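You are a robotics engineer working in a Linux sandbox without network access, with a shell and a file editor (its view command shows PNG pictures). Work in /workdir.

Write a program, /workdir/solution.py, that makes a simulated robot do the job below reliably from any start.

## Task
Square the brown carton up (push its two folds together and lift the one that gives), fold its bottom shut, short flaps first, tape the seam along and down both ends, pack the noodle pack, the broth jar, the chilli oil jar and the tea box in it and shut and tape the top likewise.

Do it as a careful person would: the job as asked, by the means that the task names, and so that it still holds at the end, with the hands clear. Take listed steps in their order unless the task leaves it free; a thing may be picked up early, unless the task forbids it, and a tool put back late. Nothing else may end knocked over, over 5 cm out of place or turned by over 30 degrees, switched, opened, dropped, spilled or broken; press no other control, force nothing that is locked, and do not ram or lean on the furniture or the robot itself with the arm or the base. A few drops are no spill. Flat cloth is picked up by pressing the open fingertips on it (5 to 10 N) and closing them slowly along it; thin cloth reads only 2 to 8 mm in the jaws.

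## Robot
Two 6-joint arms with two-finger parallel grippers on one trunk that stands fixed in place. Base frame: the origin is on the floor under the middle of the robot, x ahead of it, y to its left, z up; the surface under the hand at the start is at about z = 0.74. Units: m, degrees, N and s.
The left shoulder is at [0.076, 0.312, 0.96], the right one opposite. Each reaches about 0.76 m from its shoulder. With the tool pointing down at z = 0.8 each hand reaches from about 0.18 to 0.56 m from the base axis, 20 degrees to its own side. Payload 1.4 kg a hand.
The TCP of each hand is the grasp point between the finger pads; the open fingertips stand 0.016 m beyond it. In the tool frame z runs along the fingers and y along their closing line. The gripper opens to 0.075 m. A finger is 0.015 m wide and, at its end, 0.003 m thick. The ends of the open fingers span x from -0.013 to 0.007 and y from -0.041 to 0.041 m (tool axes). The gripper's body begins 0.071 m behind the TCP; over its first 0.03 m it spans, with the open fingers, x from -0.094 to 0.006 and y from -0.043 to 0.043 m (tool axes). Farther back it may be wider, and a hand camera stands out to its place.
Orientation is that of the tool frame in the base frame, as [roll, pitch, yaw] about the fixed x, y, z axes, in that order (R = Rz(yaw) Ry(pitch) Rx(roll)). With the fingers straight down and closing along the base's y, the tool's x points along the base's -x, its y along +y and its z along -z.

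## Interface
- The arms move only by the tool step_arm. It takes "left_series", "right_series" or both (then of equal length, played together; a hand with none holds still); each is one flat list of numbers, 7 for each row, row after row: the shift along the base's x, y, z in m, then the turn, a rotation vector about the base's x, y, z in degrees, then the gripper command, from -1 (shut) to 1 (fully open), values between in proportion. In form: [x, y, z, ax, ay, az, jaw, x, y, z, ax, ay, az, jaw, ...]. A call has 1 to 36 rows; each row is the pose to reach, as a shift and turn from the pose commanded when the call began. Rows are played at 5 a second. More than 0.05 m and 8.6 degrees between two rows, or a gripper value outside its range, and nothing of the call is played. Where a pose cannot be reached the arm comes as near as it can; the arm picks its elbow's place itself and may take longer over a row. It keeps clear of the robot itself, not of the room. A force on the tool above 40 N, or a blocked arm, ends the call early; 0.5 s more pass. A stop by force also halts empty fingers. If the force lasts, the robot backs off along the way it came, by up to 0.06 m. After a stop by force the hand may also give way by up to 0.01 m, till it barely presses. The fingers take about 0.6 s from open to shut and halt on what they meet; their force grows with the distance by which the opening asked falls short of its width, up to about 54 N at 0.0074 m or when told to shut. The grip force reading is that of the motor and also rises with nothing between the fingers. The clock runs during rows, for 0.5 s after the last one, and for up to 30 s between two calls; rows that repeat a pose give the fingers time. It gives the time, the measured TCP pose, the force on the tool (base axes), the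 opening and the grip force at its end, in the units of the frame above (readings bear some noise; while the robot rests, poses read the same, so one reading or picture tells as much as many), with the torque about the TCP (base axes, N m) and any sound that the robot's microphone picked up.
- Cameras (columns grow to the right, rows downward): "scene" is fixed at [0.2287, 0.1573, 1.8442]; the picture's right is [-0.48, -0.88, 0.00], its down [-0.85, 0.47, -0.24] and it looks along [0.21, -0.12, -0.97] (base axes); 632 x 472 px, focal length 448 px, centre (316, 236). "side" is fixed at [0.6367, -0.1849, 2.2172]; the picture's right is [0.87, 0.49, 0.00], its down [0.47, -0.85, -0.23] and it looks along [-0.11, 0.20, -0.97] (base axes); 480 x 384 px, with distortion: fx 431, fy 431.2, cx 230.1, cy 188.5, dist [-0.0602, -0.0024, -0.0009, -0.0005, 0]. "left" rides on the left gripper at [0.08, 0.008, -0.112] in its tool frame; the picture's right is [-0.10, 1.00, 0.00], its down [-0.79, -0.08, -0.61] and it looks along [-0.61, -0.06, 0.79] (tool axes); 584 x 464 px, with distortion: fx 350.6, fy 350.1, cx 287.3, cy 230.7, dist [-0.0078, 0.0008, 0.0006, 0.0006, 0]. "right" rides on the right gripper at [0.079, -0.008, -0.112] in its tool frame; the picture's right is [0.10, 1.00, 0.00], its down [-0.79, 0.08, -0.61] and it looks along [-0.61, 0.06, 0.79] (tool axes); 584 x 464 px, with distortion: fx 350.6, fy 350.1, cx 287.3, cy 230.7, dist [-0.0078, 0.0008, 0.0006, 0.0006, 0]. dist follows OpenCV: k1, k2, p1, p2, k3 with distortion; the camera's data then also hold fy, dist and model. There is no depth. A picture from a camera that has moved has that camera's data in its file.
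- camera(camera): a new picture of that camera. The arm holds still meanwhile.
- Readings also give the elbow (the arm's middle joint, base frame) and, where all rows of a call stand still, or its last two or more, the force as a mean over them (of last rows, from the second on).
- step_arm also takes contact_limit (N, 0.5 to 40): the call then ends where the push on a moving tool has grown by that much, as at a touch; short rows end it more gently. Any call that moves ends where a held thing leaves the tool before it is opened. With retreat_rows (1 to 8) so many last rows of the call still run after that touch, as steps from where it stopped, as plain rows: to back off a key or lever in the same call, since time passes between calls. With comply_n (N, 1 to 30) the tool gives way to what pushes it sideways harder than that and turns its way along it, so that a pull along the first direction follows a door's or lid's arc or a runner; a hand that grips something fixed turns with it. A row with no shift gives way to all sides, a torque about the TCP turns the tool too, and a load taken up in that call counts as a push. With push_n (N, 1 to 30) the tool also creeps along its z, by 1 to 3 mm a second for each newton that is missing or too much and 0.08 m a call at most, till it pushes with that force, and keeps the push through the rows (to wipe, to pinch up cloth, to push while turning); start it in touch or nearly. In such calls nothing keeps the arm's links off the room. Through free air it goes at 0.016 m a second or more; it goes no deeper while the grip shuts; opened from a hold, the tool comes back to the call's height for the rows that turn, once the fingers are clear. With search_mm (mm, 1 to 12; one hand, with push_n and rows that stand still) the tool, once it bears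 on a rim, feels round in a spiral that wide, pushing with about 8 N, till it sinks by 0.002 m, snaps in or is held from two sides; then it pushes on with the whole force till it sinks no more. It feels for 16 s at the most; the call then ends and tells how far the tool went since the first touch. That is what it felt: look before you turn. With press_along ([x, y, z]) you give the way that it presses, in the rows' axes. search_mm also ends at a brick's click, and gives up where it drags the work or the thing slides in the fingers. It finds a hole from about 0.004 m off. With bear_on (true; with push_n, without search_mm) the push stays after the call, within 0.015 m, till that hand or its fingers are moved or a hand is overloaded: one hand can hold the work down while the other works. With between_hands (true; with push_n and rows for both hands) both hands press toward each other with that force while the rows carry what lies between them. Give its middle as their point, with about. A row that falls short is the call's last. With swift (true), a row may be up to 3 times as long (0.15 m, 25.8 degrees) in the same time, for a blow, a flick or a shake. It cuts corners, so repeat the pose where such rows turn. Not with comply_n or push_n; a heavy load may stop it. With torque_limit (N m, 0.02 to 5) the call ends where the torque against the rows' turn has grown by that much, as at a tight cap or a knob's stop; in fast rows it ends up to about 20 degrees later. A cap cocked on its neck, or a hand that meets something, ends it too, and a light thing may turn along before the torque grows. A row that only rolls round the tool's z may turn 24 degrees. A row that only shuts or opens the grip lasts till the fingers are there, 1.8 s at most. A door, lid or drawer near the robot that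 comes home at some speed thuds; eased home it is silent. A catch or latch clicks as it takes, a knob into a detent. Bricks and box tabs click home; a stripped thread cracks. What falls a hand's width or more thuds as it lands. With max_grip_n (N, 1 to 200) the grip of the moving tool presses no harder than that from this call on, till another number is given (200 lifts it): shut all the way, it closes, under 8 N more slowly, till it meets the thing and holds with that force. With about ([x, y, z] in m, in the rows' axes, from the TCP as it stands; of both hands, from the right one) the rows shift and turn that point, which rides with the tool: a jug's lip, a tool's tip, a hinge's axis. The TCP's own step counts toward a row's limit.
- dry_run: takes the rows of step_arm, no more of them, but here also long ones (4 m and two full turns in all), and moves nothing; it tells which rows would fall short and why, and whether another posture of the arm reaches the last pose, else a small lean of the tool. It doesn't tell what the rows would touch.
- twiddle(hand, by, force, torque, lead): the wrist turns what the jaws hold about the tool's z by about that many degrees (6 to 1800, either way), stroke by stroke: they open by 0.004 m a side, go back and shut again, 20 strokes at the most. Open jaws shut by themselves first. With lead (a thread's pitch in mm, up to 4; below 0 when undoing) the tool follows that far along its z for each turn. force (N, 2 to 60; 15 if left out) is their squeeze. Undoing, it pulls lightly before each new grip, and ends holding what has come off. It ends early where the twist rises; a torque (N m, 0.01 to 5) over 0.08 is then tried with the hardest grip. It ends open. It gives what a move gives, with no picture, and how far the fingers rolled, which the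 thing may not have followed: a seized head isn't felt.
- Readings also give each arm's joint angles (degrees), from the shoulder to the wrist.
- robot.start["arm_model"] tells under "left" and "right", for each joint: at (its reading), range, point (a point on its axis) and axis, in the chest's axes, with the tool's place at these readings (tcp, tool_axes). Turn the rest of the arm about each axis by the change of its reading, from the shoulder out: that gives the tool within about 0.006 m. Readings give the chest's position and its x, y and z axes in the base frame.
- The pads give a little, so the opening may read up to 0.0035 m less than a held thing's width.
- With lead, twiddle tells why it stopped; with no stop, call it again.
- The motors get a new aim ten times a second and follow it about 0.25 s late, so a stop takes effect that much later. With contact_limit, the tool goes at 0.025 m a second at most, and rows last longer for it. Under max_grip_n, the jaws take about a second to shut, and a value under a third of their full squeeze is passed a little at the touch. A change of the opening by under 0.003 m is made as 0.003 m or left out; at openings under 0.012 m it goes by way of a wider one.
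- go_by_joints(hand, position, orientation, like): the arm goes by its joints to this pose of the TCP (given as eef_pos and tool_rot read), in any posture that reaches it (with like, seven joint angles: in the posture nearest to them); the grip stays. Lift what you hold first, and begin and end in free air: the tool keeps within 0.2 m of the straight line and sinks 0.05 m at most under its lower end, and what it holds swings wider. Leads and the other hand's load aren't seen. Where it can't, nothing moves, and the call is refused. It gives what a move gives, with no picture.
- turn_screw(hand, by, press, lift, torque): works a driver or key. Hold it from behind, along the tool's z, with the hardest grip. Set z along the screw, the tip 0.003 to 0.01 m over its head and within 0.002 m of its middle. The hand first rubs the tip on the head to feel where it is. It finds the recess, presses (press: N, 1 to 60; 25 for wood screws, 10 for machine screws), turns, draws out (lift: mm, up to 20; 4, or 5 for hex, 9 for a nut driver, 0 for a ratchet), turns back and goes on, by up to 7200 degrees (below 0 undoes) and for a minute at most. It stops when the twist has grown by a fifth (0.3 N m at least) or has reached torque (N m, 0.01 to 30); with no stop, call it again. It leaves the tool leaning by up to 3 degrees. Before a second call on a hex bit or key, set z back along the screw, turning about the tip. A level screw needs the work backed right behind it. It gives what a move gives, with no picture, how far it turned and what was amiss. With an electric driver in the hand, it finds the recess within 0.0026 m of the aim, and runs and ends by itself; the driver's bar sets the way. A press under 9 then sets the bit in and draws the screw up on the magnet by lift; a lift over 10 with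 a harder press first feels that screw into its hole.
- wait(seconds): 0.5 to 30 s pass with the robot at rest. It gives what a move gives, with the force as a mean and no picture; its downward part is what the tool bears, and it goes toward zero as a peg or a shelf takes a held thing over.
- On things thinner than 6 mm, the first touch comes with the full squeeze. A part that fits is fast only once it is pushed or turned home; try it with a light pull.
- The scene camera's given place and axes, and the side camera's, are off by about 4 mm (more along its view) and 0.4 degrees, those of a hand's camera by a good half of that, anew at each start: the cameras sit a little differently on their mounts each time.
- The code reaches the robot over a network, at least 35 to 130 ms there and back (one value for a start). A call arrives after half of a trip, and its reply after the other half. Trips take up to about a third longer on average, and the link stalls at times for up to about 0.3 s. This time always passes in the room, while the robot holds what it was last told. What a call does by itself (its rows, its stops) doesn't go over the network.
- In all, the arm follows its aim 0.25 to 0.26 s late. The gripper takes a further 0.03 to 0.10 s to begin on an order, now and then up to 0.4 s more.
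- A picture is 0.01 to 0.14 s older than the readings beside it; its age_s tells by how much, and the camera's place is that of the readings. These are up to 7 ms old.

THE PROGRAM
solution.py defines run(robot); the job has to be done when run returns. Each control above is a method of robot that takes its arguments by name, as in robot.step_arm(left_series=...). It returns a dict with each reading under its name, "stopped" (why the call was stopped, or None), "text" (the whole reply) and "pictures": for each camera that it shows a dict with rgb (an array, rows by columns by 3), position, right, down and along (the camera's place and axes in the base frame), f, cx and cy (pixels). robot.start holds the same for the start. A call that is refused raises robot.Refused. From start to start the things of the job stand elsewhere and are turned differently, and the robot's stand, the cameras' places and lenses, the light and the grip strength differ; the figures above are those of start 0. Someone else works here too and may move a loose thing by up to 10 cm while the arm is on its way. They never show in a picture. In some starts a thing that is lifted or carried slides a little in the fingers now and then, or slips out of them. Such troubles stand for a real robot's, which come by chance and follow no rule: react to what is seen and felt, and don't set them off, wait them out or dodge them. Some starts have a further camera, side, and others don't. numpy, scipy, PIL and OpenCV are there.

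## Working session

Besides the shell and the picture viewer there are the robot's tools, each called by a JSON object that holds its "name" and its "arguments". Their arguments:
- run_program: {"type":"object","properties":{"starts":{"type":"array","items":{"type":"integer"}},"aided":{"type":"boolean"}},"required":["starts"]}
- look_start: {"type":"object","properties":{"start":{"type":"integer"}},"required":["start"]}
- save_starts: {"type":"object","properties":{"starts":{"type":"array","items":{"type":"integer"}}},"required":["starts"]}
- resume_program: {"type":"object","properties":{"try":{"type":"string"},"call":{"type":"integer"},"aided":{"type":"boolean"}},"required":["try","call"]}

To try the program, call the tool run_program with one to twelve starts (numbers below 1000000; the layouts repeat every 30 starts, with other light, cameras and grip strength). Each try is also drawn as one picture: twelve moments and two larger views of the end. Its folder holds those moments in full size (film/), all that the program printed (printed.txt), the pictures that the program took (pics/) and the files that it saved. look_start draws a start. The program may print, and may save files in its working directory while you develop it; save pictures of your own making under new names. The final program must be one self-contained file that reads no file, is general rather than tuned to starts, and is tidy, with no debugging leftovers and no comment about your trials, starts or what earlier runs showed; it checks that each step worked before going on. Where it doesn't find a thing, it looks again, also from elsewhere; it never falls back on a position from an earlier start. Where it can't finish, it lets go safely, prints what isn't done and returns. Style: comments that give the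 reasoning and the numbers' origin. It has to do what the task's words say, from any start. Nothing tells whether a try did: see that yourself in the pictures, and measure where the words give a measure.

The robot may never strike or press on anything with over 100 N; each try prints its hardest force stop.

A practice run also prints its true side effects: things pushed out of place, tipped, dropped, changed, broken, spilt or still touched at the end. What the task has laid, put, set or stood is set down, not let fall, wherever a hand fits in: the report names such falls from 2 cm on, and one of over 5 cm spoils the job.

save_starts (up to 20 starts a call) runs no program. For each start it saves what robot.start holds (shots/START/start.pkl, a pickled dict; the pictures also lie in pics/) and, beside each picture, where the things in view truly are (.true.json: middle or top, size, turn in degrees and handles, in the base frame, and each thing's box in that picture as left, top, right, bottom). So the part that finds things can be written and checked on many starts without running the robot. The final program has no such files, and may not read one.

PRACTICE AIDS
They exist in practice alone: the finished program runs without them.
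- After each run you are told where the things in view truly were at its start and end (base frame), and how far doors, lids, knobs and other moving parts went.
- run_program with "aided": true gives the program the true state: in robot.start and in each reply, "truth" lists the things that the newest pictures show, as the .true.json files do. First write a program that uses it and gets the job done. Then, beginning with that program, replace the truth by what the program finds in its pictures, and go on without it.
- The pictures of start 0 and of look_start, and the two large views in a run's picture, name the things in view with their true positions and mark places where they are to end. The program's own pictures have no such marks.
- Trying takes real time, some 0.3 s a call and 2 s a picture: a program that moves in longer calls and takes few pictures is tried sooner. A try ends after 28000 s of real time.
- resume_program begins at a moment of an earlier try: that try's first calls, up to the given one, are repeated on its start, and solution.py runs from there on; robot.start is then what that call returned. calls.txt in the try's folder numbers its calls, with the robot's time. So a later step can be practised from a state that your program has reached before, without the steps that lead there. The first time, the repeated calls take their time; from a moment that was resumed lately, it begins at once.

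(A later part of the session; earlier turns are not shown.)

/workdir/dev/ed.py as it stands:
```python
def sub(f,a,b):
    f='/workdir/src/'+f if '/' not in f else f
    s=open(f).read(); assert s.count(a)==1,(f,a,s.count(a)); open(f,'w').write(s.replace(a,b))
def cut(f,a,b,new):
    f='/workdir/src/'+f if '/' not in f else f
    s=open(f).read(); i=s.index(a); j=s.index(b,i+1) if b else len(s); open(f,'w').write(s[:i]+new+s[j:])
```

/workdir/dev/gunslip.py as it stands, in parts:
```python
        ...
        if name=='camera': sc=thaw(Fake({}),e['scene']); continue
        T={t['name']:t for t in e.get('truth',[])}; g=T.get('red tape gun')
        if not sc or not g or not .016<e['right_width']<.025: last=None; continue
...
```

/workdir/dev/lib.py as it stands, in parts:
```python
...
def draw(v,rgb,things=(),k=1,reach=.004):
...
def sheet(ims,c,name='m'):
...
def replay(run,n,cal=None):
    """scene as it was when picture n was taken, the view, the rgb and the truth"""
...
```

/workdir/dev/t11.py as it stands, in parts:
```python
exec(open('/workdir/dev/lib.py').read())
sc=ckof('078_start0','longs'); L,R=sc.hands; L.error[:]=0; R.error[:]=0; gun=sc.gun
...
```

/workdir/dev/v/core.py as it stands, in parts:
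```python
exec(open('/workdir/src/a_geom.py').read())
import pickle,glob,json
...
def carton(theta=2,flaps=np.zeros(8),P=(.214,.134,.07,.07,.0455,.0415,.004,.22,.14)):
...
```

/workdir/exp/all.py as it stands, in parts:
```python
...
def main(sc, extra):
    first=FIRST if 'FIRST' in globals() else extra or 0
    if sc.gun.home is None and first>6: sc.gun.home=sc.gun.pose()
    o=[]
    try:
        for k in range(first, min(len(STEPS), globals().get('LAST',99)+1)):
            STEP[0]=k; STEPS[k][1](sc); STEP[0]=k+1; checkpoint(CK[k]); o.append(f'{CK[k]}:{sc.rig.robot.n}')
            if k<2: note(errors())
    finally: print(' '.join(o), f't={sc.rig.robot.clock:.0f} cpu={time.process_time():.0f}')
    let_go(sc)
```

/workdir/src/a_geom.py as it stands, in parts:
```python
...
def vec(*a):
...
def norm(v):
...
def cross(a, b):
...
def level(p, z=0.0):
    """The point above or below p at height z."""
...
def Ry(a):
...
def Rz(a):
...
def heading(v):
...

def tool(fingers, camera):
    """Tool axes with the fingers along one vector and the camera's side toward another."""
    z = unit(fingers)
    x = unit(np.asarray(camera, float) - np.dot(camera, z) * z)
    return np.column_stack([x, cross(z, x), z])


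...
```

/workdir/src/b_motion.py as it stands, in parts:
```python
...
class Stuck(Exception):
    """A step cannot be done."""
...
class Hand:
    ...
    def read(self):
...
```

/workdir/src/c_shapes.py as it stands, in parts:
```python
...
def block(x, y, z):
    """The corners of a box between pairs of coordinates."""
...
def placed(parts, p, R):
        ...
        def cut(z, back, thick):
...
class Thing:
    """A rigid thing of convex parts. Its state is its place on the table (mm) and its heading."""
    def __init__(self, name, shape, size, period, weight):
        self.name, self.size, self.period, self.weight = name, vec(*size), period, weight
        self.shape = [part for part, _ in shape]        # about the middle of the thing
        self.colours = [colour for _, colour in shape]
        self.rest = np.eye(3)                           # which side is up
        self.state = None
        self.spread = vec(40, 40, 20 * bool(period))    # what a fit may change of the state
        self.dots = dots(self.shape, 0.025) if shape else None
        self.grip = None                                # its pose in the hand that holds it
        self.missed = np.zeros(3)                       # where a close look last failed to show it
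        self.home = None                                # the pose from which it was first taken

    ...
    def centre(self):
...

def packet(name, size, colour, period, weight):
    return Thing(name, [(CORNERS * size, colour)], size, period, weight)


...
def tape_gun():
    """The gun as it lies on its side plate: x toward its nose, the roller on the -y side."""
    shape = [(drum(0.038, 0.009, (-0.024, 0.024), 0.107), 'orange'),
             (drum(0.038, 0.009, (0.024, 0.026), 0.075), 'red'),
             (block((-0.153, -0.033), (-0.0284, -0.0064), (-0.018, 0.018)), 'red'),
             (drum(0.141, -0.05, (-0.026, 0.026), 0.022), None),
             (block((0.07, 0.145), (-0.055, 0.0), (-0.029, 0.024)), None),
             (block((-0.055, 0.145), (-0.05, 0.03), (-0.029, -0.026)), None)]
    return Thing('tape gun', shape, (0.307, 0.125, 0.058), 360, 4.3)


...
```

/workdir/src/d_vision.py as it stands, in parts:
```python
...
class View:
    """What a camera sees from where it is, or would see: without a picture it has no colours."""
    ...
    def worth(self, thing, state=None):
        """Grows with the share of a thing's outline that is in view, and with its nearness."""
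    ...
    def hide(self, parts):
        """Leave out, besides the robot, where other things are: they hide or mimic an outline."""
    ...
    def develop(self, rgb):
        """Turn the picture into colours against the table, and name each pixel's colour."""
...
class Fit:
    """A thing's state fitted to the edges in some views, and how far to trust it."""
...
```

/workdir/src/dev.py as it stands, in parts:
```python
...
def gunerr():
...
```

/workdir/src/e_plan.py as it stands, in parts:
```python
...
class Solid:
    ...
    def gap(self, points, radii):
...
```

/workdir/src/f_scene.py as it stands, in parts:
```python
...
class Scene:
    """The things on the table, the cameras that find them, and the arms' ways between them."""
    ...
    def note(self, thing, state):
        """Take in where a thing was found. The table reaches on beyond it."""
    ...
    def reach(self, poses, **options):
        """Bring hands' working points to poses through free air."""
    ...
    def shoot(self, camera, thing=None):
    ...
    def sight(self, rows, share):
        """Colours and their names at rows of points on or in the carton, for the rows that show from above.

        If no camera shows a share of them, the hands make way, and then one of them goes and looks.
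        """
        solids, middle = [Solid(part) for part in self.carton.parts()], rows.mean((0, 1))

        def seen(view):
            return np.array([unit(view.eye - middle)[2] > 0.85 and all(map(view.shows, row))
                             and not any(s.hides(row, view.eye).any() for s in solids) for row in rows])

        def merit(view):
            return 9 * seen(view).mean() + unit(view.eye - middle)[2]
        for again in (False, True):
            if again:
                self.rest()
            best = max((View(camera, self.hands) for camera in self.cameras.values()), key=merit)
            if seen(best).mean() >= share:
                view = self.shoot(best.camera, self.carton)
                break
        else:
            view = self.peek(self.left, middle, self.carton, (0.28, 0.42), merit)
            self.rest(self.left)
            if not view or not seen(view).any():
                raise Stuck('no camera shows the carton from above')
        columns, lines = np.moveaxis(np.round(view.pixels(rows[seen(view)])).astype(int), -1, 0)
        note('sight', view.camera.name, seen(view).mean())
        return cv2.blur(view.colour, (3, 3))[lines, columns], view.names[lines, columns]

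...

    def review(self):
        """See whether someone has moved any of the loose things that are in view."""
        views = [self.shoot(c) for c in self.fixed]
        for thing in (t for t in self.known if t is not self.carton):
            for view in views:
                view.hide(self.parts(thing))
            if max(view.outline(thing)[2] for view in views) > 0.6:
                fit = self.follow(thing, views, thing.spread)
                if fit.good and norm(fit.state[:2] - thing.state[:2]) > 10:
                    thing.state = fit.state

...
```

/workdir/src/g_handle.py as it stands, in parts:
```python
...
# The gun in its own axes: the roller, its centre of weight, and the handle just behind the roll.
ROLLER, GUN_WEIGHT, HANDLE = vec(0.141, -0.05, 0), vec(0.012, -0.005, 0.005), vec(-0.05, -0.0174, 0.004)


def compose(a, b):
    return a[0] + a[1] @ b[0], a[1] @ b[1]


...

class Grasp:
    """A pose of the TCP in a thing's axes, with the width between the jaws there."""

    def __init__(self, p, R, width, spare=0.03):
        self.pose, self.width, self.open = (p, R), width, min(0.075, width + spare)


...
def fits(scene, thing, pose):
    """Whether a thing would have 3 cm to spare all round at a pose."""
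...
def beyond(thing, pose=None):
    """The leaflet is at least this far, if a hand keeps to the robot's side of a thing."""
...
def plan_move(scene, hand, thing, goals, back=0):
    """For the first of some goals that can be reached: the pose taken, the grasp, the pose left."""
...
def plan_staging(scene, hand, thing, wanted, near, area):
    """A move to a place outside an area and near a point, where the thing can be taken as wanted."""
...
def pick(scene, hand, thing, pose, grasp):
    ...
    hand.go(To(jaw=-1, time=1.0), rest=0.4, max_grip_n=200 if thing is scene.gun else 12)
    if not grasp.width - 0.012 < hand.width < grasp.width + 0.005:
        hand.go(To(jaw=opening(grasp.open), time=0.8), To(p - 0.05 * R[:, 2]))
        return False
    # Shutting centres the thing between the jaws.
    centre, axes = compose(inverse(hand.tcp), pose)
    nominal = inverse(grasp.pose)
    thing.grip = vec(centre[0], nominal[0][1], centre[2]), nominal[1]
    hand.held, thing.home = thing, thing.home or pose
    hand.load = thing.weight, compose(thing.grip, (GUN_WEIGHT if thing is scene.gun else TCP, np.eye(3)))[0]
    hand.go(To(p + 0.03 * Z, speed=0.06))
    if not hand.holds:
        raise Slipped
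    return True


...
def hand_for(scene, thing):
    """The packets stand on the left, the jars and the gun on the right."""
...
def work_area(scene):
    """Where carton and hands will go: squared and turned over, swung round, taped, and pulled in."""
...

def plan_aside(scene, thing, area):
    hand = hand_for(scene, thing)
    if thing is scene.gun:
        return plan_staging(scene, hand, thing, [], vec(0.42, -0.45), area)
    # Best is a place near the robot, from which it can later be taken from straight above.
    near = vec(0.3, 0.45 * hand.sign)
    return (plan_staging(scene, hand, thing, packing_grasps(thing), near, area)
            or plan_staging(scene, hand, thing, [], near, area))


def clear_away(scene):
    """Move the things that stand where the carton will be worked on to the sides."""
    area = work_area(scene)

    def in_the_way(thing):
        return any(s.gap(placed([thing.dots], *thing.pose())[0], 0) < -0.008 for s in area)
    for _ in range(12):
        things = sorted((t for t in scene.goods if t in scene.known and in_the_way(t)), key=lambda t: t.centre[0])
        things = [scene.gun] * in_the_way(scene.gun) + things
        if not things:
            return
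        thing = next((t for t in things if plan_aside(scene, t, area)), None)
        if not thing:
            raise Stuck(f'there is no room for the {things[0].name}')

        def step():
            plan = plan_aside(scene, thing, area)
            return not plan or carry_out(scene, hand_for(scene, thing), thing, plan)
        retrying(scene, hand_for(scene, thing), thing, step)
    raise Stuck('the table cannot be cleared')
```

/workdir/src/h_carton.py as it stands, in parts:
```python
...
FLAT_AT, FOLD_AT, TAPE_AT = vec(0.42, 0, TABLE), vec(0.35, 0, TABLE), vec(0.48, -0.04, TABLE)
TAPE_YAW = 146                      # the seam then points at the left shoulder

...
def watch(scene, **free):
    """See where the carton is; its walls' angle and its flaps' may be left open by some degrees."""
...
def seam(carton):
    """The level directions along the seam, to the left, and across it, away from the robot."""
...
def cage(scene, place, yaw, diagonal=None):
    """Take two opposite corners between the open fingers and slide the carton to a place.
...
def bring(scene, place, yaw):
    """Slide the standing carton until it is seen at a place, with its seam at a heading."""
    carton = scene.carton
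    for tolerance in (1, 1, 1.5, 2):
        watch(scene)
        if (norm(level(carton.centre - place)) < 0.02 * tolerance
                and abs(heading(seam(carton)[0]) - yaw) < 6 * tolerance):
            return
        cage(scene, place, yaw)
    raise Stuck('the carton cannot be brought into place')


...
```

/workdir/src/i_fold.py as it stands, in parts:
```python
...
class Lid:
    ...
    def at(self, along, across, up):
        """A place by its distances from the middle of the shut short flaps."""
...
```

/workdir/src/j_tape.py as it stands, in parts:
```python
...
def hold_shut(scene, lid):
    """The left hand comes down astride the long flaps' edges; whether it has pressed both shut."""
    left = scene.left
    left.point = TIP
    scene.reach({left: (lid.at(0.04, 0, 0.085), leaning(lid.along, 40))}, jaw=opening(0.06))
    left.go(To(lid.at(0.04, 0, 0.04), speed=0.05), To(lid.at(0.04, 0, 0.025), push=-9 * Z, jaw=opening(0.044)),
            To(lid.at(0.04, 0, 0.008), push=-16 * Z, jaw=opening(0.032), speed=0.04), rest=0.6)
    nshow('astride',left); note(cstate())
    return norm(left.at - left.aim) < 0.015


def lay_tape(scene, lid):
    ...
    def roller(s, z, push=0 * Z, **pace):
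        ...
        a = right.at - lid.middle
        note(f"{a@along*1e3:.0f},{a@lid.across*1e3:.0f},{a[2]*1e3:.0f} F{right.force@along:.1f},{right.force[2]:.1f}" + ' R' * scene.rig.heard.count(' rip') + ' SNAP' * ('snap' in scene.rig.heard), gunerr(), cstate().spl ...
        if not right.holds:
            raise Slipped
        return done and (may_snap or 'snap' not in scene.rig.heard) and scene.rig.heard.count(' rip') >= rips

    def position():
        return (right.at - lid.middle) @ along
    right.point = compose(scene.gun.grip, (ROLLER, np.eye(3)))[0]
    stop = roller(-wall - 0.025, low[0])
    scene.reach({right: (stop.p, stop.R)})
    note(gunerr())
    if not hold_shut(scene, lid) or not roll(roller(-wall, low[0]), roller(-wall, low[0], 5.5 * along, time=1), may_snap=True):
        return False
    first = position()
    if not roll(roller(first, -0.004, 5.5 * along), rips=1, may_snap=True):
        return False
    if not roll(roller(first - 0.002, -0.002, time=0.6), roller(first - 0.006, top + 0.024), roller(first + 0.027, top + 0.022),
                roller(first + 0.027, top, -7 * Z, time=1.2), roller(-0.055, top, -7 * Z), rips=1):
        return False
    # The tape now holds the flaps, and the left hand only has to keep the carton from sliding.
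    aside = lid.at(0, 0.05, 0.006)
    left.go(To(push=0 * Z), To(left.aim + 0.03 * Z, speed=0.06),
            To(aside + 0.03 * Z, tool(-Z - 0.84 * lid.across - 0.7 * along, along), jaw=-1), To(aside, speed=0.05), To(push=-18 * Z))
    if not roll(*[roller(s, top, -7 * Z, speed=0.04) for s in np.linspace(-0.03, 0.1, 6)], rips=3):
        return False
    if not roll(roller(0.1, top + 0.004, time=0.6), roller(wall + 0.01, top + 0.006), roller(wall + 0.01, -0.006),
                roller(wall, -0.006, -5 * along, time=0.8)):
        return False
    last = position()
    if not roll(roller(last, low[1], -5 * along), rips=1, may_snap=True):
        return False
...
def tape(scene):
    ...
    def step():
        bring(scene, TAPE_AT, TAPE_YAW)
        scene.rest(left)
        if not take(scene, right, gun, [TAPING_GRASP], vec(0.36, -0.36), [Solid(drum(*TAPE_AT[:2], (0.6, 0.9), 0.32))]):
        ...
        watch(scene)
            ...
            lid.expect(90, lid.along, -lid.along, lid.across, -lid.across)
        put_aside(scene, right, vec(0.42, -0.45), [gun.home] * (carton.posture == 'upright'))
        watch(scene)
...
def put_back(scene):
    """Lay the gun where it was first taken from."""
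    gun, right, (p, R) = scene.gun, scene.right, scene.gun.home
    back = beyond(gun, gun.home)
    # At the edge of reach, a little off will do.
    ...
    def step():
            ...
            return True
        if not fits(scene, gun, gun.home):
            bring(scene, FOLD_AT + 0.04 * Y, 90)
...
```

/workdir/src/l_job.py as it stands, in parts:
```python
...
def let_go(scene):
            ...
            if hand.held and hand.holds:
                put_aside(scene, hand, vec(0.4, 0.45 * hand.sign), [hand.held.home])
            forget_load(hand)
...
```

```bash
cd /workdir && python3 - <<'E'
exec(open('dev/ed.py').read())
sub('h_carton.py',"TAPE_YAW = 146                      # the seam then points at the left shoulder","TAPE_YAW = 150                      # the seam then points just inside the left shoulder")
cut('h_carton.py',"    for tolerance in (1, 1, 1.5, 2):\n        watch(scene)\n        if (norm","    raise Stuck('the carton cannot be brought into place')",
"""    for tolerance in (1, 1, 1.3, 1.6):
        watch(scene)
        twist = yaw - heading(seam(carton)[0])
        if norm(level(carton.centre - place)) < 0.02 * tolerance and abs(twist) < 4.5 * tolerance:
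            return
        cage(scene, place, yaw + np.clip(twist / 2, -4, 4))        # it trails the hands by 4 degrees
""")
sub('j_tape.py',"    return norm(left.at - left.aim) < 0.015","    return norm(cross(left.at - left.aim, lid.along)) < 0.013       # along the seam they may slide")
sub('j_tape.py',"aside = lid.at(0, 0.05, 0.006)","aside = lid.at(0.01, 0.054, 0.006)")
sub('j_tape.py',"tool(-Z - 0.84 * lid.across - 0.7 * along, along)","tool(-Z - 0.89 * lid.across - 0.63 * along, along) @ Rz(10)")
sub('j_tape.py',"(0, 62)","(0, 60)")
cut('j_tape.py',"    right.point = compose(scene.gun.grip, (ROLLER","    note(gunerr())",
"""    for again in (False, True):
        right.point = compose(scene.gun.grip, (ROLLER, np.eye(3)))[0]
        stop = roller(-wall - 0.025, low[0])
        scene.reach({right: (stop.p, stop.R)})
        # The tape sticks only within 15 mm of the seam, and a slip of 5 degrees makes as much.
        if again or not scene.regauge(right):
            break
""")
sub('g_handle.py',"vec(-0.05, -0.0174, 0.004)","vec(-0.044, -0.0174, 0.004)")
sub('c_shapes.py',"        self.home = None                                # the pose from which it was first taken","        self.taken = []                                 # the poses from which it has been taken")
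sub('g_handle.py',"hand.held, thing.home = thing, thing.home or pose","hand.held, thing.taken = thing, thing.taken + [pose]")
sub('j_tape.py',"[gun.home] * (carton.posture == 'upright')","gun.taken[:carton.posture == 'upright']")
sub('j_tape.py',"""    gun, right, (p, R) = scene.gun, scene.right, scene.gun.home
    back = beyond(gun, gun.home)""","""    gun, right = scene.gun, scene.right
    home = p, R = gun.taken[0]
    back = beyond(gun, home)""")
sub('j_tape.py',"fits(scene, gun, gun.home)","fits(scene, gun, home)")
sub('l_job.py',"[hand.held.home]","hand.held.taken[:1]")
cut('g_handle.py',"def plan_aside","    # Best is a place near the robot","""def in_area(thing, pose, area):
    return any(s.gap(placed([thing.dots], *pose)[0], 0) < -0.008 for s in area)


def plan_aside(scene, thing, area):
    hand = hand_for(scene, thing)
    if thing is scene.gun:
        # Where the jars have taken all the room, it goes back to a place that it came from.
        plans = (plan_move(scene, hand, thing, [pose], beyond(thing, pose)) for pose in thing.taken[::-1]
                 if fits(scene, thing, pose) and not in_area(thing, pose, area))
        return plan_staging(scene, hand, thing, [], vec(0.42, -0.45), area) or next(filter(None, plans), None)
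""")
sub('g_handle.py',"""    def in_the_way(thing):
        return any(s.gap(placed([thing.dots], *thing.pose())[0], 0) < -0.008 for s in area)
    for _ in range(12):
        things = sorted((t for t in scene.goods if t in scene.known and in_the_way(t)), key=lambda t: t.centre[0])
        things = [scene.gun] * in_the_way(scene.gun) + things
""","""    for _ in range(12):
        things = [scene.gun] + sorted((t for t in scene.goods if t in scene.known), key=lambda t: t.centre[0])
        things = [t for t in things if in_area(t, t.pose(), area)]
""")
sub('g_handle.py',"    area = work_area(scene)\n\n    for _ in range(12)","    area = work_area(scene)\n    for _ in range(12)")
sub('/workdir/exp/all.py',"    if sc.gun.home is None and first>6: sc.gun.home=sc.gun.pose()\n","    if not sc.gun.taken and getattr(sc.gun,'home',None): sc.gun.taken=[sc.gun.home]\n    if not sc.gun.taken and first>6: sc.gun.taken=[sc.gun.pose()]\n")
# compose/inverse move to the geometry part
s=open('src/g_handle.py').read(); i=s.index('def compose'); j=s.index('class Grasp'); blk=s[i:j]; open('src/g_handle.py','w').write(s[:i]+s[j:])
sub('a_geom.py',"def tool(fingers",blk+"def tool(fingers")
sub('c_shapes.py',"def packet(name",'''class Carried:
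    """A held thing. Its state is how far it has slid between the pads (mm) and turned there."""

    def __init__(self, hand):
        self.tcp, self.thing, self.colours = hand.tcp, hand.held, [c for c in hand.held.colours if c]
        self.shape = [part for part, colour in zip(hand.held.shape, hand.held.colours) if colour]

    def grip(self, state):
        return compose((vec(state[0], 0, state[1]) / 1000, Ry(state[2])), self.thing.grip)

    def pose(self, state):
        return compose(self.tcp, self.grip(state))

    def parts(self, state):
        return placed(self.shape, *self.pose(state))


def packet(name''')
sub('f_scene.py',"    def review(self):",'''    def regauge(self, hand):
        """See how a thing lies in a hand; whether it has slipped by more than a degree."""
        carried, hand.held = Carried(hand), None            # or the views would leave it out
        state, own = np.zeros(3), self.cameras[hand.side]
        other = max((c for c in self.cameras.values() if c is not own), key=lambda c: View(c, self.hands).worth(carried, state))
        fit = Fit(carried, [self.shoot(own), self.shoot(other)], state, vec(3, 1.5, 6))
        hand.held = carried.thing
        note('regauge', other.name, fit.state, fit.doubt, fit.support, fit.count)
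        if not fit.good or abs(fit.state[2]) < 1:
            return False
        hand.held.grip = carried.grip(fit.state)
        return True

    def review(self):''')
E
cat > dev/t13.py <<'E'
exec(open('/workdir/dev/lib.py').read())
ims=[]; run='079_start3'
def view(n):
    sc,v,rgb,T=replay(run,n); c=Carried(sc.right); sc.right.held=None
    v=View(v.camera,sc.hands,v.q); v.develop(rgb); v.hide(sc.parts()); return sc,c,v,rgb,T
for ns in ((208,),(208,207),(214,),(214,213),(213,),(220,219),(220,221),(220,219,221)):
    V=[view(n) for n in ns]; c=V[0][1]
    f=Fit(c,[v[2] for v in V],np.zeros(3),vec(3,1.5,6)); g=V[-1][4].get('red tape gun')
    print(ns,f.state,f.doubt,round(f.support,2),[len(m[0]) for m in f.matches],[round(v[2].worth(c,np.zeros(3))) for v in V],g and np.round(1000*(vec(*g['centre'])-c.pose(f.state)[0])),g and np.round(1000*(vec(*g['centre'])-c.pose(np.zeros(3))[0])))
    if ns==(214,213):
        c.state=f.state; c.outline=None
        for v in V:
            o=v[2].outline; v[2].outline=lambda t,s=None,o=o:o(t,f.state)
            im=draw(v[2],v[3],[c],1); ims.append(im)
sheet(ims,2)
E
python3 dev/t13.py
```

```text
(208,) [ 0.471  0.626 -5.501] [0.922 1.297 0.859] 0.85 [31] [9] [4. 1. 1.] [ 4.  1. -5.]
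(208, 207) [ 0.936  0.357 -5.235] [0.73  1.266 0.745] 0.86 [29, 35] [9, 7] [ 4.  1. -0.] [ 4.  1. -5.]
(214,) [ 1.517  0.589 -4.716] [0.939 1.404 0.918] 0.77 [27] [9] [5. 7. 0.] [ 8. 10. -1.]
(214, 213) [ 1.545  1.183 -4.091] [0.741 0.783 0.352] 0.48 [28, 47] [9, 14] [5. 7. 0.] [ 8. 10. -1.]
(213,) [ 1.218  0.791 -3.847] [2.083 0.939 0.381] 0.35 [47] [14] [6. 7. 0.] [ 8. 10. -1.]
(220, 219) [ 1.472  1.24  -4.238] [0.74  0.777 0.339] 0.51 [27, 48] [9, 13] [5. 7. 1.] [ 8. 10. -0.]
(220, 221) [ 0.683  1.469 -6.376] [0.89  1.189 0.671] 0.73 [30, 17] [9, 5] [4. 5. 0.] [ 8. 10. -0.]
(220, 219, 221) [ 0.707  2.219 -5.115] [0.718 0.73  0.331] 0.58 [27, 51, 17] [9, 13, 5] [4. 5. 0.] [ 8. 10. -0.]
```

View /workdir/dev/img/m.png

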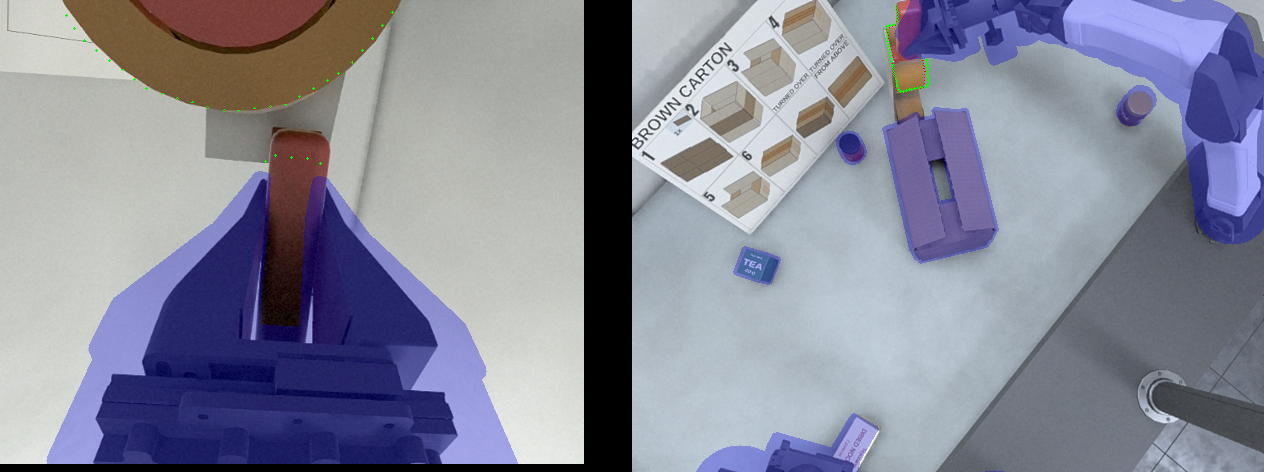

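```bash
cd /workdir && python3 - <<'E'
exec(open('dev/ed.py').read())
cut('f_scene.py',"    def regauge","    def review",'''    def regauge(self, hand):
        """See how a thing lies in a hand; whether it has slipped."""
        carried, hand.held = Carried(hand), None            # or the view would leave it out
        fit = Fit(carried, [self.shoot(self.cameras[hand.side])], np.zeros(3), vec(3, 1.5, 6))
        hand.held, slipped = carried.thing, fit.good and abs(fit.state[2]) > 1.5
        note('regauge', fit.state, fit.doubt, fit.support, fit.count)
        if slipped:
            hand.held.grip = carried.grip(fit.state)
        return slipped

''')
sub('c_shapes.py',"block((-0.153, -0.033), (-0.0284","block((-0.153, -0.023), (-0.0284")
E
python3 dev/t13.py | head -3; cat dev/t7.py; sed -n 1,40p dev/sim.py; cat src/k_pack.py
```

```text
(208,) [ 0.613  1.015 -3.861] [0.927 1.319 1.282] 0.75 [35] [9] [ 4.  1. -1.] [ 4.  1. -5.]
(208, 207) [ 0.829  0.702 -4.582] [0.716 1.275 0.765] 0.89 [35, 36] [9, 8] [ 4.  1. -0.] [ 4.  1. -5.]
(214,) [ 1.474  0.791 -4.508] [0.929 1.394 0.871] 0.76 [34] [9] [5. 7. 0.] [ 8. 10. -1.]
exec(open('/workdir/dev/sim.py').read())
note=lambda *a:None; show=lambda *a:None; truth=cstate=gunerr=errors=packed=itemerr=lambda *a:''; checkpoint=lambda *a:print(a[0],round(CLOCK[0]),'gun',np.round(sc.gun.state))
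sc=ckof(sys.argv[2],sys.argv[3]); print(sc.carton.state)
_go=Rig.go
def go(self,paths,**k):
    r=_go(self,paths,**k); a,b=[body(h,h.q,h.width) for h in self.hands]
    g=(cdist(a[0],b[0])-a[1][:,None]-b[1]).min()
    if g<.04: print('arms',round(g*1000),[f.name+str(f.lineno) for f in __import__('traceback').extract_stack() if '/src/' in f.filename][-2:])
    return r
Rig.go=go
exec(open('/workdir/exp/'+sys.argv[1]).read())
main(sc,None); report(10)
# ideal offline robot: catches planning/reach errors. usage: exec after lib; sc=ideal(ckof(...))
exec(open('/workdir/dev/lib.py').read())
CLOCK=[0]; LOW={}
def _play(self,rows,**o):
    r=dict(self.reading); CLOCK[0]+=.5+.2*len(next(iter(rows.values())))
    who=[f for f in __import__('traceback').extract_stack() if '/src/' in f.filename and 'b_motion' not in f.filename][-1]
    for h,rr in rows.items():
        k=(who.name,who.lineno,h.side[0]); LOW[k]=min(LOW.get(k,99),min(slack(x[0]) for x in rr))
        h.q,h.push,h.jaw,h.lead,h.sag,h.cmd=rr[-1]; p,R=fk(h.side,h.q)
        r[h.side+'_eef_pos']=p; r[h.side+'_tool_rot']=Rotation.from_matrix(R).as_euler('xyz',degrees=True)
        w=(h.jaw+1)*.0375; r[h.side+'_width']=max(w,WIDTH.get(h.side,0)) if h.jaw<-.9 else w
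    r['stopped']=None; r['text']=''; self.reading=r; self.heard=' rip'*5; return True
WIDTH={}
Rig.play=_play; Rig.wait=lambda s,seconds:CLOCK.__setitem__(0,CLOCK[0]+seconds)
class _F: good=True; support=1
def _fol(self,t,*a,**k): f=_F(); f.state=t.state; return f
Scene.follow=_fol; Scene.locate=_fol; Scene.shoot=lambda *a,**k:None
_pick=pick
def pick(sc,h,t,pose,g):
    WIDTH[h.side]=g.width; return _pick(sc,h,t,pose,g)
_fl=forget_load
def forget_load(h): WIDTH.pop(h.side,0); _fl(h)
_route=Room.route
def route(self,a,b,w):
    r=_route(self,a,b,w)
    if r is None: print('no route',self.hand.side,'gaps',np.round(self.gaps(a,w)*1000),np.round(self.gaps(b,w)*1000),'alone' if self.other is None else '',np.round(a),np.round(b))
    return r
Room.route=route
def report(lim=5): print('t',round(CLOCK[0]),{k:round(v) for k,v in LOW.items() if v<lim})
def why(room,q,w):
    P,r=body(room.hand,q,w); o=[]
    for i,s in enumerate(room.solids):
        g=(P@s.planes[:,:3].T+s.planes[:,3]).max(1)-r
        if g.min()<.012: k=g.argmin(); p,R=room.hand.pose(q); o.append(f"{['platform','pole','shL','shR','leaflet','wallR','wallL'][i] if i<7 else i-7}:{g.min()*1000:.0f}@{np.round(R.T@(P[k]-p)*1000).astype(int)}")
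    return ' '.join(o)
def route(self,a,b,w):
    r=_route(self,a,b,w)
    if r is None and self.other is not None: print('no route',self.hand.side,'from',np.round(self.gaps(a,w)*1000),why(self,a,w),'to',np.round(self.gaps(b,w)*1000),why(self,b,w))
    return r
Room.route=route


# ---------------------------------------------------------------- packing

# Each thing's place along and across the seam (m), its heading from the seam's, and by how many
# degrees the hand leans it toward the robot. The hands then pass walls and neighbours by 6 mm.
SLOTS = {'noodle pack': (0.016, 0.033, 180, 19), 'broth jar': (-0.077, 0, 0, 0),
         'chilli oil jar': (-0.021, -0.037, -90, 0), 'tea box': (0.039, -0.032, -90, 0)}
FLOOR = TABLE + 0.01                # two layers of card that lie loosely


def slot(carton, thing, leant=True):
    """A thing's pose in the carton; leant, it stands on its near lower edge."""
    along, across = seam(carton)
    s, l, yaw, lean = SLOTS[thing.name]
    R = Rz(heading(along) + yaw)
    edge = -thing.size[1] / 2 * across - thing.size[2] / 2 * Z
    tip = turn(-lean * leant * along)
    return level(carton.centre + s * along + l * across, FLOOR + thing.size[2] / 2) + edge - tip @ edge, tip @ R


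def lower_in(scene, hand, thing):
    """Set what the hand holds into its slot; False, and out again, if it meets something on the way."""
    carton, hand.point = scene.carton, TCP
    over = (HINGE[0] + FLAP + 0.025 + carton.centre[2] - FLOOR) * Z
    p, R = compose(slot(carton, thing), inverse(thing.grip))
    scene.reach({hand: (p + over, R)})
    before = carton.centre
    with contextlib.suppress(Lost):
        scene.locate(carton)
    note('moved', 1000*(carton.centre-before), cstate())
    if norm(carton.centre - before) > 0.015:
        return False
    p, R = compose(slot(carton, thing), inverse(thing.grip))
    # In steps of 3 cm, a hand that lands on an edge presses with 12 N at the most.
    for k in np.linspace(1, 0.05, 7):
        hand.go(To(p + k * over, R, speed=0.06))
        if not hand.holds:
            raise Slipped
        note(thing.name, np.round(1000*(hand.at-hand.aim)), hand.width, cstate().split('shear')[-1], itemerr(hand))
        if hand.at[2] - hand.aim[2] > 0.012:
            hand.go(To(p + over, speed=0.08))
            return False
        if k > 0.8:
            scene.rig.settle(hand)
    release(scene, hand, slot(carton, thing), thing.size[1] + 0.009)
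    note('released', np.round(1000*(hand.at-p)), hand.width, cstate().split('shear')[-1])
    hand.go(To(p - 0.025 * R[:, 2] * vec(0, 0, 1) - 0.012 * R[:, 2] * vec(1, 1, 0), speed=0.04), To(p + over - 0.02 * Z, speed=0.08))
    return True


def in_slot(scene, thing):
    """Whether something other than the carton's floor shows where a thing should stand."""
    span = np.linspace(-0.3, 0.3, 5)
    points = placed([block(span, span, (0.5,)) * thing.size], *slot(scene.carton, thing, False))[0]
    names = scene.sight(points[:, None], 0.4)[1]
    note('in slot', thing.name, np.mean(names == NAMES.index('card')))
    return np.mean(names == NAMES.index('card')) < 0.75


def pack(scene):
    for thing in scene.goods:
        hand = hand_for(scene, thing)
        if thing not in scene.known:
            continue

        def step():
            if hand.held and norm(level(scene.carton.centre - FOLD_AT)) > 0.04:
                put_aside(scene, hand, vec(0.32, 0.4 * hand.sign))          # both hands have to fetch the carton
            if not hand.held:
                bring(scene, FOLD_AT, 90)
                scene.rest()
                area = [Solid(block((0.2, 0.5), (-0.2, 0.2), (0.6, 0.9)))]
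                if not take(scene, hand, thing, packing_grasps(thing), vec(0.32, 0.3 * hand.sign), area):
                    return False
            watch(scene)
            if norm(level(scene.carton.centre - FOLD_AT)) > 0.04 or not lower_in(scene, hand, thing):
                return False
            scene.known.remove(thing)
            scene.rest(hand)
            if not in_slot(scene, thing):
                raise Lost(f'the {thing.name} is not in the carton')
            return True
        retrying(scene, hand, thing, step)
        checkpoint(thing.name[:3])
    note(packed())
```

```bash
cd /workdir && ./mk all.py
```

```text
(no output)
```

{"name": "run_program", "arguments": {"starts": [1,2,3,5], "aided": true}}

```text
start 1: the program ran to its end; ended at 832 s after 462 calls; force stops 0; side effects: none; picture: runs/080_start1/film.png
truly, at the start (base frame, m): brown carton middle [0.444, 0.194, 0.742], turned 22.0 degrees; noodle pack middle [0.727, 0.392, 0.761], turned 137.0 degrees; brown carton inside top [0.459, 0.157, 0.813], turned 22.0 degrees; broth jar middle [0.602, -0.006, 0.773], turned -91.0 degrees; chilli oil jar middle [0.483, -0.045, 0.769], turned -54.0 degrees; tea box middle [0.422, 0.391, 0.77], turned 138.0 degrees; brown carton left top flap middle [0.378, 0.25, 0.748], turned to 0.0 degrees (shut 90.0, open 0.0); brown carton front top flap middle [0.413, 0.269, 0.742], turned to 0.0 degrees (shut 90.0, open 0.0); brown carton left wall middle [0.407, 0.179, 0.748], turned to 2.0 degrees (shut 90.0, open 0.0); red tape gun middle [0.438, -0.26, 0.769], turned 15.0 degrees; brown carton left bottom flap middle [0.436, 0.107, 0.748], turned to 0.0 degrees (shut 90.0, open 0.0); brown carton front bottom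 flap middle [0.475, 0.118, 0.742], turned to 0.0 degrees (shut 90.0, open 0.0); brown carton back top flap middle [0.543, 0.322, 0.751], turned to 0.0 degrees (shut 90.0, open 0.0); brown carton back wall middle [0.574, 0.246, 0.751], turned to 178.0 degrees (shut 90.0, open 0.0); brown carton back bottom flap middle [0.604, 0.171, 0.751], turned to 0.0 degrees (shut 90.0, open 0.0); brown carton right bottom flap middle [0.64, 0.19, 0.744], turned to -0.0 degrees (shut 90.0, open 0.0)
truly, at the end (base frame, m): brown carton middle [0.428, 0.001, 0.787], turned -90.0 degrees; noodle pack middle [0.753, 0.381, 0.761], turned 122.0 degrees; brown carton inside top [0.356, 0.001, 0.748], turned -90.0 degrees; broth jar middle [0.628, -0.434, 0.773], turned -131.0 degrees; chilli oil jar middle [0.595, -0.335, 0.769], turned -75.0 degrees; tea box middle [0.292, 0.437, 0.77], turned -180.0 degrees; red tape gun middle [0.415, -0.453, 0.769], turned -170.0 degrees; brown carton right top flap middle [0.355, -0.109, 0.865], turned to -0.1 degrees (shut 90.0, open 0.0); carton leaflet middle [0.828, 0.09, 0.873], turned -91.0 degrees; brown carton right wall middle [0.355, -0.109, 0.787], turned to 90.7 degrees (shut 90.0, open 0.0); brown carton right bottom flap middle [0.356, -0.074, 0.75], turned to 97.4 degrees (shut 90.0, open 0.0); brown carton back top flap middle [0.285, 0.004, 0.869], turned to 0.4 degrees (shut 90.0, open 0.0); brown carton left wall middle [0.357, 0.114, 0.787], turned to 90.7 degrees (shut 90.0, open 0.0); brown carton front top flap middle [0.427, 0.001, 0.869], turned to 1.1 degrees (shut 90.0, open 0.0)
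truly, parts that move: brown carton left top flap turns from 90 (shut) to 0 (open) degrees: 0 at the start, 0 to 1.7 on the way, 1.3 at the end; brown carton front top flap turns from 90 (shut) to 0 (open) degrees: 0 at the start, 0 to 6.9 on the way, 1.1 at the end; brown carton left wall turns from 90 (shut) to 0 (open) degrees: 2 at the start, 2 to 135 on the way, 90.7 at the end; brown carton left bottom flap turns from 90 (shut) to 0 (open) degrees: 0 at the start, 0 to 162.3 on the way, 98 at the end; brown carton front bottom flap turns from 90 (shut) to 0 (open) degrees: 0 at the start, 0 to 90.9 on the way, 90.7 at the end; brown carton back top flap turns from 90 (shut) to 0 (open) degrees: 0 at the start, -0.2 to 5.5 on the way, 0.4 at the end; brown carton back wall turns from 90 (shut) to 0 (open) degrees: 178 at the start, 45 to 178 on the way, 89.3 at the end; brown carton back bottom flap turns from 90 (shut) to 0 (open) degrees: 0 at the start, -16.1 to 91.1 on the way, 90.8 at the end
  (233) left hand out of reach, : row 2 (row 2: the arm would meet the other arm; short by 0.004 m and 1.0 degrees)
  (234) left hand out of reach, : row 2 (row 2: the arm would meet the other arm; short by 0.007 m and 2.0 degrees)
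survey:47 clear:103 square:160 stood:168 shorts:200 longs:248 taped:387 upright:442 t=832 cpu=48
(459) Refused('row 1 steps farther than a row can; nothing moved') pack:2514 retrying:1687 step:2504 take:1720 carry_out:1700 pick:1630 settle:467 play:433 call:2561 call:67 _answer:53
slack 326r:-5 367r:-90 401r:-3 404r:2

start 2: the program ran to its end; ended at 1183 s after 649 calls; force stops 0; side effects: none; picture: runs/080_start2/film.png
truly, at the start (base frame, m): noodle pack middle [0.349, 0.302, 0.761], turned -29.0 degrees; brown carton inside top [0.525, 0.132, 0.813], turned -168.0 degrees; broth jar middle [0.391, -0.212, 0.773], turned 45.0 degrees; chilli oil jar middle [0.572, -0.156, 0.769], turned 159.0 degrees; tea box middle [0.475, 0.293, 0.77], turned -59.0 degrees; brown carton right top flap middle [0.372, -0.019, 0.744], turned to -0.0 degrees (shut 90.0, open 0.0); brown carton back top flap middle [0.412, -0.015, 0.751], turned to 0.0 degrees (shut 90.0, open 0.0); brown carton right wall middle [0.356, 0.056, 0.744], turned to 2.0 degrees (shut 90.0, open 0.0); brown carton right bottom flap middle [0.341, 0.132, 0.744], turned to -0.0 degrees (shut 90.0, open 0.0); brown carton back bottom flap middle [0.379, 0.144, 0.751], turned to 0.0 degrees (shut 90.0, open 0.0); brown carton back wall middle [0.396, 0.065, 0.751], turned to 178.0 degrees (shut 90.0, open 0.0); brown carton front top flap middle [0.549, 0.013, 0.742], turned to 0.0 degrees (shut 90.0, open 0.0); brown carton front bottom flap middle [0.516, 0.173, 0.742], turned to 0.0 degrees (shut 90.0, open 0.0); brown carton left top flap middle [0.588, 0.025, 0.748], turned to 0.0 degrees (shut 90.0, open 0.0); brown carton left bottom flap middle [0.556, 0.177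, 0.748], turned to 0.0 degrees (shut 90.0, open 0.0); brown carton left wall middle [0.572, 0.101, 0.748], turned to 2.0 degrees (shut 90.0, open 0.0)
truly, at the end (base frame, m): brown carton middle [0.517, 0.025, 0.787], turned -31.0 degrees; brown carton back wall middle [0.448, -0.102, 0.787], turned to 92.7 degrees (shut 90.0, open 0.0); brown carton back top flap middle [0.467, -0.071, 0.833], turned to 90.3 degrees (shut 90.0, open 0.0); brown carton right top flap middle [0.547, -0.079, 0.829], turned to 90.0 degrees (shut 90.0, open 0.0); brown carton left top flap middle [0.418, 0.002, 0.829], turned to 90.0 degrees (shut 90.0, open 0.0)
truly, parts that move: brown carton right top flap turns from 90 (shut) to 0 (open) degrees: -0 at the start, -0.1 to 104.7 on the way, 90 at the end; brown carton back top flap turns from 90 (shut) to 0 (open) degrees: 0 at the start, -0.3 to 90.3 on the way, 90.3 at the end; brown carton right wall turns from 90 (shut) to 0 (open) degrees: 2 at the start, 2 to 94.8 on the way, 87.3 at the end; brown carton right bottom flap turns from 90 (shut) to 0 (open) degrees: -0 at the start, -0.1 to 162.8 on the way, 89.7 at the end; brown carton back bottom flap turns from 90 (shut) to 0 (open) degrees: 0 at the start, -15.7 to 90.6 on the way, 90 at the end; brown carton back wall turns from 90 (shut) to 0 (open) degrees: 178 at the start, 45 to 178 on the way, 92.7 at the end; brown carton front top flap turns from 90 (shut) to 0 (open) degrees: 0 at the start, 0 to 90.4 on the way, 90.3 at the end; brown carton front bottom flap turns from 90 (shut) to 0 (open) degrees: 0 at the start, -0.1 to 90.6 on the way, 90 at the end
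survey:46 clear:99 square:140 stood:148 shorts:175 longs:220 taped:296 upright:350 packed:474 tshorts:489 tlongs:536 ttaped:622 back:647 t=1180 cpu=57
slack 177l:0 326l:0 330l:2 584r:1 587r:2

start 3: the program ran to its end; ended at 1145 s after 593 calls; force stops 0; side effects: none; picture: runs/080_start3/film.png
truly, at the start (base frame, m): brown carton middle [0.527, 0.05, 0.742], turned -95.0 degrees; noodle pack middle [0.467, 0.253, 0.761], turned -17.0 degrees; brown carton inside top [0.488, 0.054, 0.813], turned -95.0 degrees; broth jar middle [0.461, -0.228, 0.773], turned 58.0 degrees; chilli oil jar middle [0.689, -0.001, 0.769], turned 162.0 degrees; tea box middle [0.668, 0.295, 0.77], turned -159.0 degrees; brown carton back bottom flap middle [0.435, -0.083, 0.751], turned to 0.0 degrees (shut 90.0, open 0.0); brown carton back wall middle [0.516, -0.089, 0.751], turned to 178.0 degrees (shut 90.0, open 0.0); brown carton front bottom flap middle [0.446, 0.057, 0.742], turned to 0.0 degrees (shut 90.0, open 0.0); brown carton left bottom flap middle [0.453, 0.097, 0.748], turned to 0.0 degrees (shut 90.0, open 0.0); brown carton back top flap middle [0.597, -0.095, 0.751], turned to 0.0 degrees (shut 90.0, open 0.0); brown carton left wall middle [0.53, 0.09, 0.748], turned to 2.0 degrees (shut 90.0, open 0.0); brown carton front top flap middle [0.608, 0.044, 0.742], turned to 0.0 degrees (shut 90.0, open 0.0); brown carton left top flap middle [0.607, 0.084, 0.748], turned to 0.0 degrees (shut 90.0, open 0.0)
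truly, at the end (base frame, m): brown carton middle [0.523, 0.025, 0.787], turned -29.0 degrees; brown carton back wall middle [0.449, -0.099, 0.787], turned to 88.2 degrees (shut 90.0, open 0.0); brown carton back top flap middle [0.466, -0.068, 0.833], turned to 90.3 degrees (shut 90.0, open 0.0)
truly, parts that move: brown carton back bottom flap turns from 90 (shut) to 0 (open) degrees: 0 at the start, -14.6 to 90.9 on the way, 90 at the end; brown carton back wall turns from 90 (shut) to 0 (open) degrees: 178 at the start, 45 to 178 on the way, 88.2 at the end; brown carton front bottom flap turns from 90 (shut) to 0 (open) degrees: 0 at the start, 0 to 90.7 on the way, 90 at the end; brown carton left bottom flap turns from 90 (shut) to 0 (open) degrees: 0 at the start, 0 to 163.1 on the way, 89.9 at the end; brown carton back top flap turns from 90 (shut) to 0 (open) degrees: 0 at the start, -1 to 90.3 on the way, 90.3 at the end; brown carton left wall turns from 90 (shut) to 0 (open) degrees: 2 at the start, 2 to 135 on the way, 91.8 at the end; brown carton front top flap turns from 90 (shut) to 0 (open) degrees: 0 at the start, -0.3 to 90.4 on the way, 90.3 at the end; brown carton left top flap turns from 90 (shut) to 0 (open) degrees: 0 at the start, 0 to 105.9 on the way, 90 at the end
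  (168) left hand out of reach, : row 2 (row 2: the arm would meet the other arm; short by 0.008 m and 2.0 degrees)
survey:46 clear:73 square:103 stood:110 shorts:140 longs:181 taped:240 upright:284 packed:438 tshorts:453 tlongs:500 ttaped:569 back:591 t=1140 cpu=55
slack 191r:2 409l:0 586r:-90

start 5: the program ran to its end; ended at 1132 s after 627 calls; force stops 0; side effects: kit gun is still touched; picture: runs/080_start5/film.png
truly, at the start (base frame, m): brown carton middle [0.54, 0.168, 0.742], turned -99.0 degrees; noodle pack middle [0.491, 0.386, 0.761], turned 1.0 degrees; brown carton inside top [0.501, 0.174, 0.813], turned -99.0 degrees; broth jar middle [0.595, -0.118, 0.773], turned -20.0 degrees; chilli oil jar middle [0.684, -0.182, 0.769], turned 87.0 degrees; tea box middle [0.641, 0.407, 0.77], turned -4.0 degrees; brown carton left bottom flap middle [0.47, 0.22, 0.748], turned to 0.0 degrees (shut 90.0, open 0.0); brown carton front bottom flap middle [0.46, 0.181, 0.742], turned to 0.0 degrees (shut 90.0, open 0.0); brown carton left wall middle [0.546, 0.208, 0.748], turned to 2.0 degrees (shut 90.0, open 0.0); brown carton back bottom flap middle [0.438, 0.043, 0.751], turned to 0.0 degrees (shut 90.0, open 0.0); brown carton left top flap middle [0.623, 0.196, 0.748], turned to 0.0 degrees (shut 90.0, open 0.0); brown carton front top flap middle [0.62, 0.156, 0.742], turned to 0.0 degrees (shut 90.0, open 0.0); brown carton right bottom flap middle [0.436, 0.002, 0.744], turned to -0.0 degrees (shut 90.0, open 0.0); brown carton back wall middle [0.519, 0.03, 0.751], turned to 178.0 degrees (shut 90.0, open 0.0); brown carton right wall middle [0.512, -0.01, 0.744], turned to 2.0 degrees (shut 90.0, open 0.0)
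truly, at the end (base frame, m): brown carton middle [0.514, 0.024, 0.787], turned -29.0 degrees; red tape gun middle [0.421, -0.462, 0.792], turned -170.0 degrees; brown carton back wall middle [0.45, -0.105, 0.787], turned to 92.7 degrees (shut 90.0, open 0.0); brown carton right wall middle [0.58, -0.095, 0.787], turned to 87.3 degrees (shut 90.0, open 0.0); brown carton back top flap middle [0.467, -0.074, 0.833], turned to 90.3 degrees (shut 90.0, open 0.0); brown carton right top flap middle [0.548, -0.079, 0.829], turned to 90.0 degrees (shut 90.0, open 0.0); brown carton front top flap middle [0.496, -0.008, 0.833], turned to 90.3 degrees (shut 90.0, open 0.0); brown carton front bottom flap middle [0.496, -0.008, 0.742], turned to 90.0 degrees (shut 90.0, open 0.0); brown carton left top flap middle [0.416, -0.003, 0.829], turned to 90.0 degrees (shut 90.0, open 0.0); brown carton left bottom flap middle [0.416, -0.003, 0.745], turned to 89.7 degrees (shut 90.0, open 0.0)
truly, parts that move: brown carton left bottom flap turns from 90 (shut) to 0 (open) degrees: 0 at the start, 0 to 163.1 on the way, 89.7 at the end; brown carton front bottom flap turns from 90 (shut) to 0 (open) degrees: 0 at the start, 0 to 90.6 on the way, 90 at the end; brown carton left wall turns from 90 (shut) to 0 (open) degrees: 2 at the start, 2 to 135 on the way, 87.3 at the end; brown carton back bottom flap turns from 90 (shut) to 0 (open) degrees: 0 at the start, -16.6 to 91 on the way, 90 at the end; brown carton left top flap turns from 90 (shut) to 0 (open) degrees: 0 at the start, 0 to 106.8 on the way, 90 at the end; brown carton front top flap turns from 90 (shut) to 0 (open) degrees: 0 at the start, -0.6 to 90.4 on the way, 90.3 at the end; brown carton right bottom flap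 turns from 90 (shut) to 0 (open) degrees: -0 at the start, -0.1 to 164.1 on the way, 89.7 at the end; brown carton back wall turns from 90 (shut) to 0 (open) degrees: 178 at the start, 45 to 178 on the way, 92.7 at the end
survey:46 clear:89 square:120 stood:128 shorts:156 longs:195 taped:265 upright:309 packed:495 tshorts:511 tlongs:564 ttaped:616 t=1132 cpu=57
(627) Stuck('there is no clear way for the right arm') put_back:2430 retrying:1687 step:2427 carry_out:1702 put_down:1669 reach:1288 travel:1272
slack 54r:2 285l:1 289l:2 357r:2 574r:-2 612r:-90 618r:2
```

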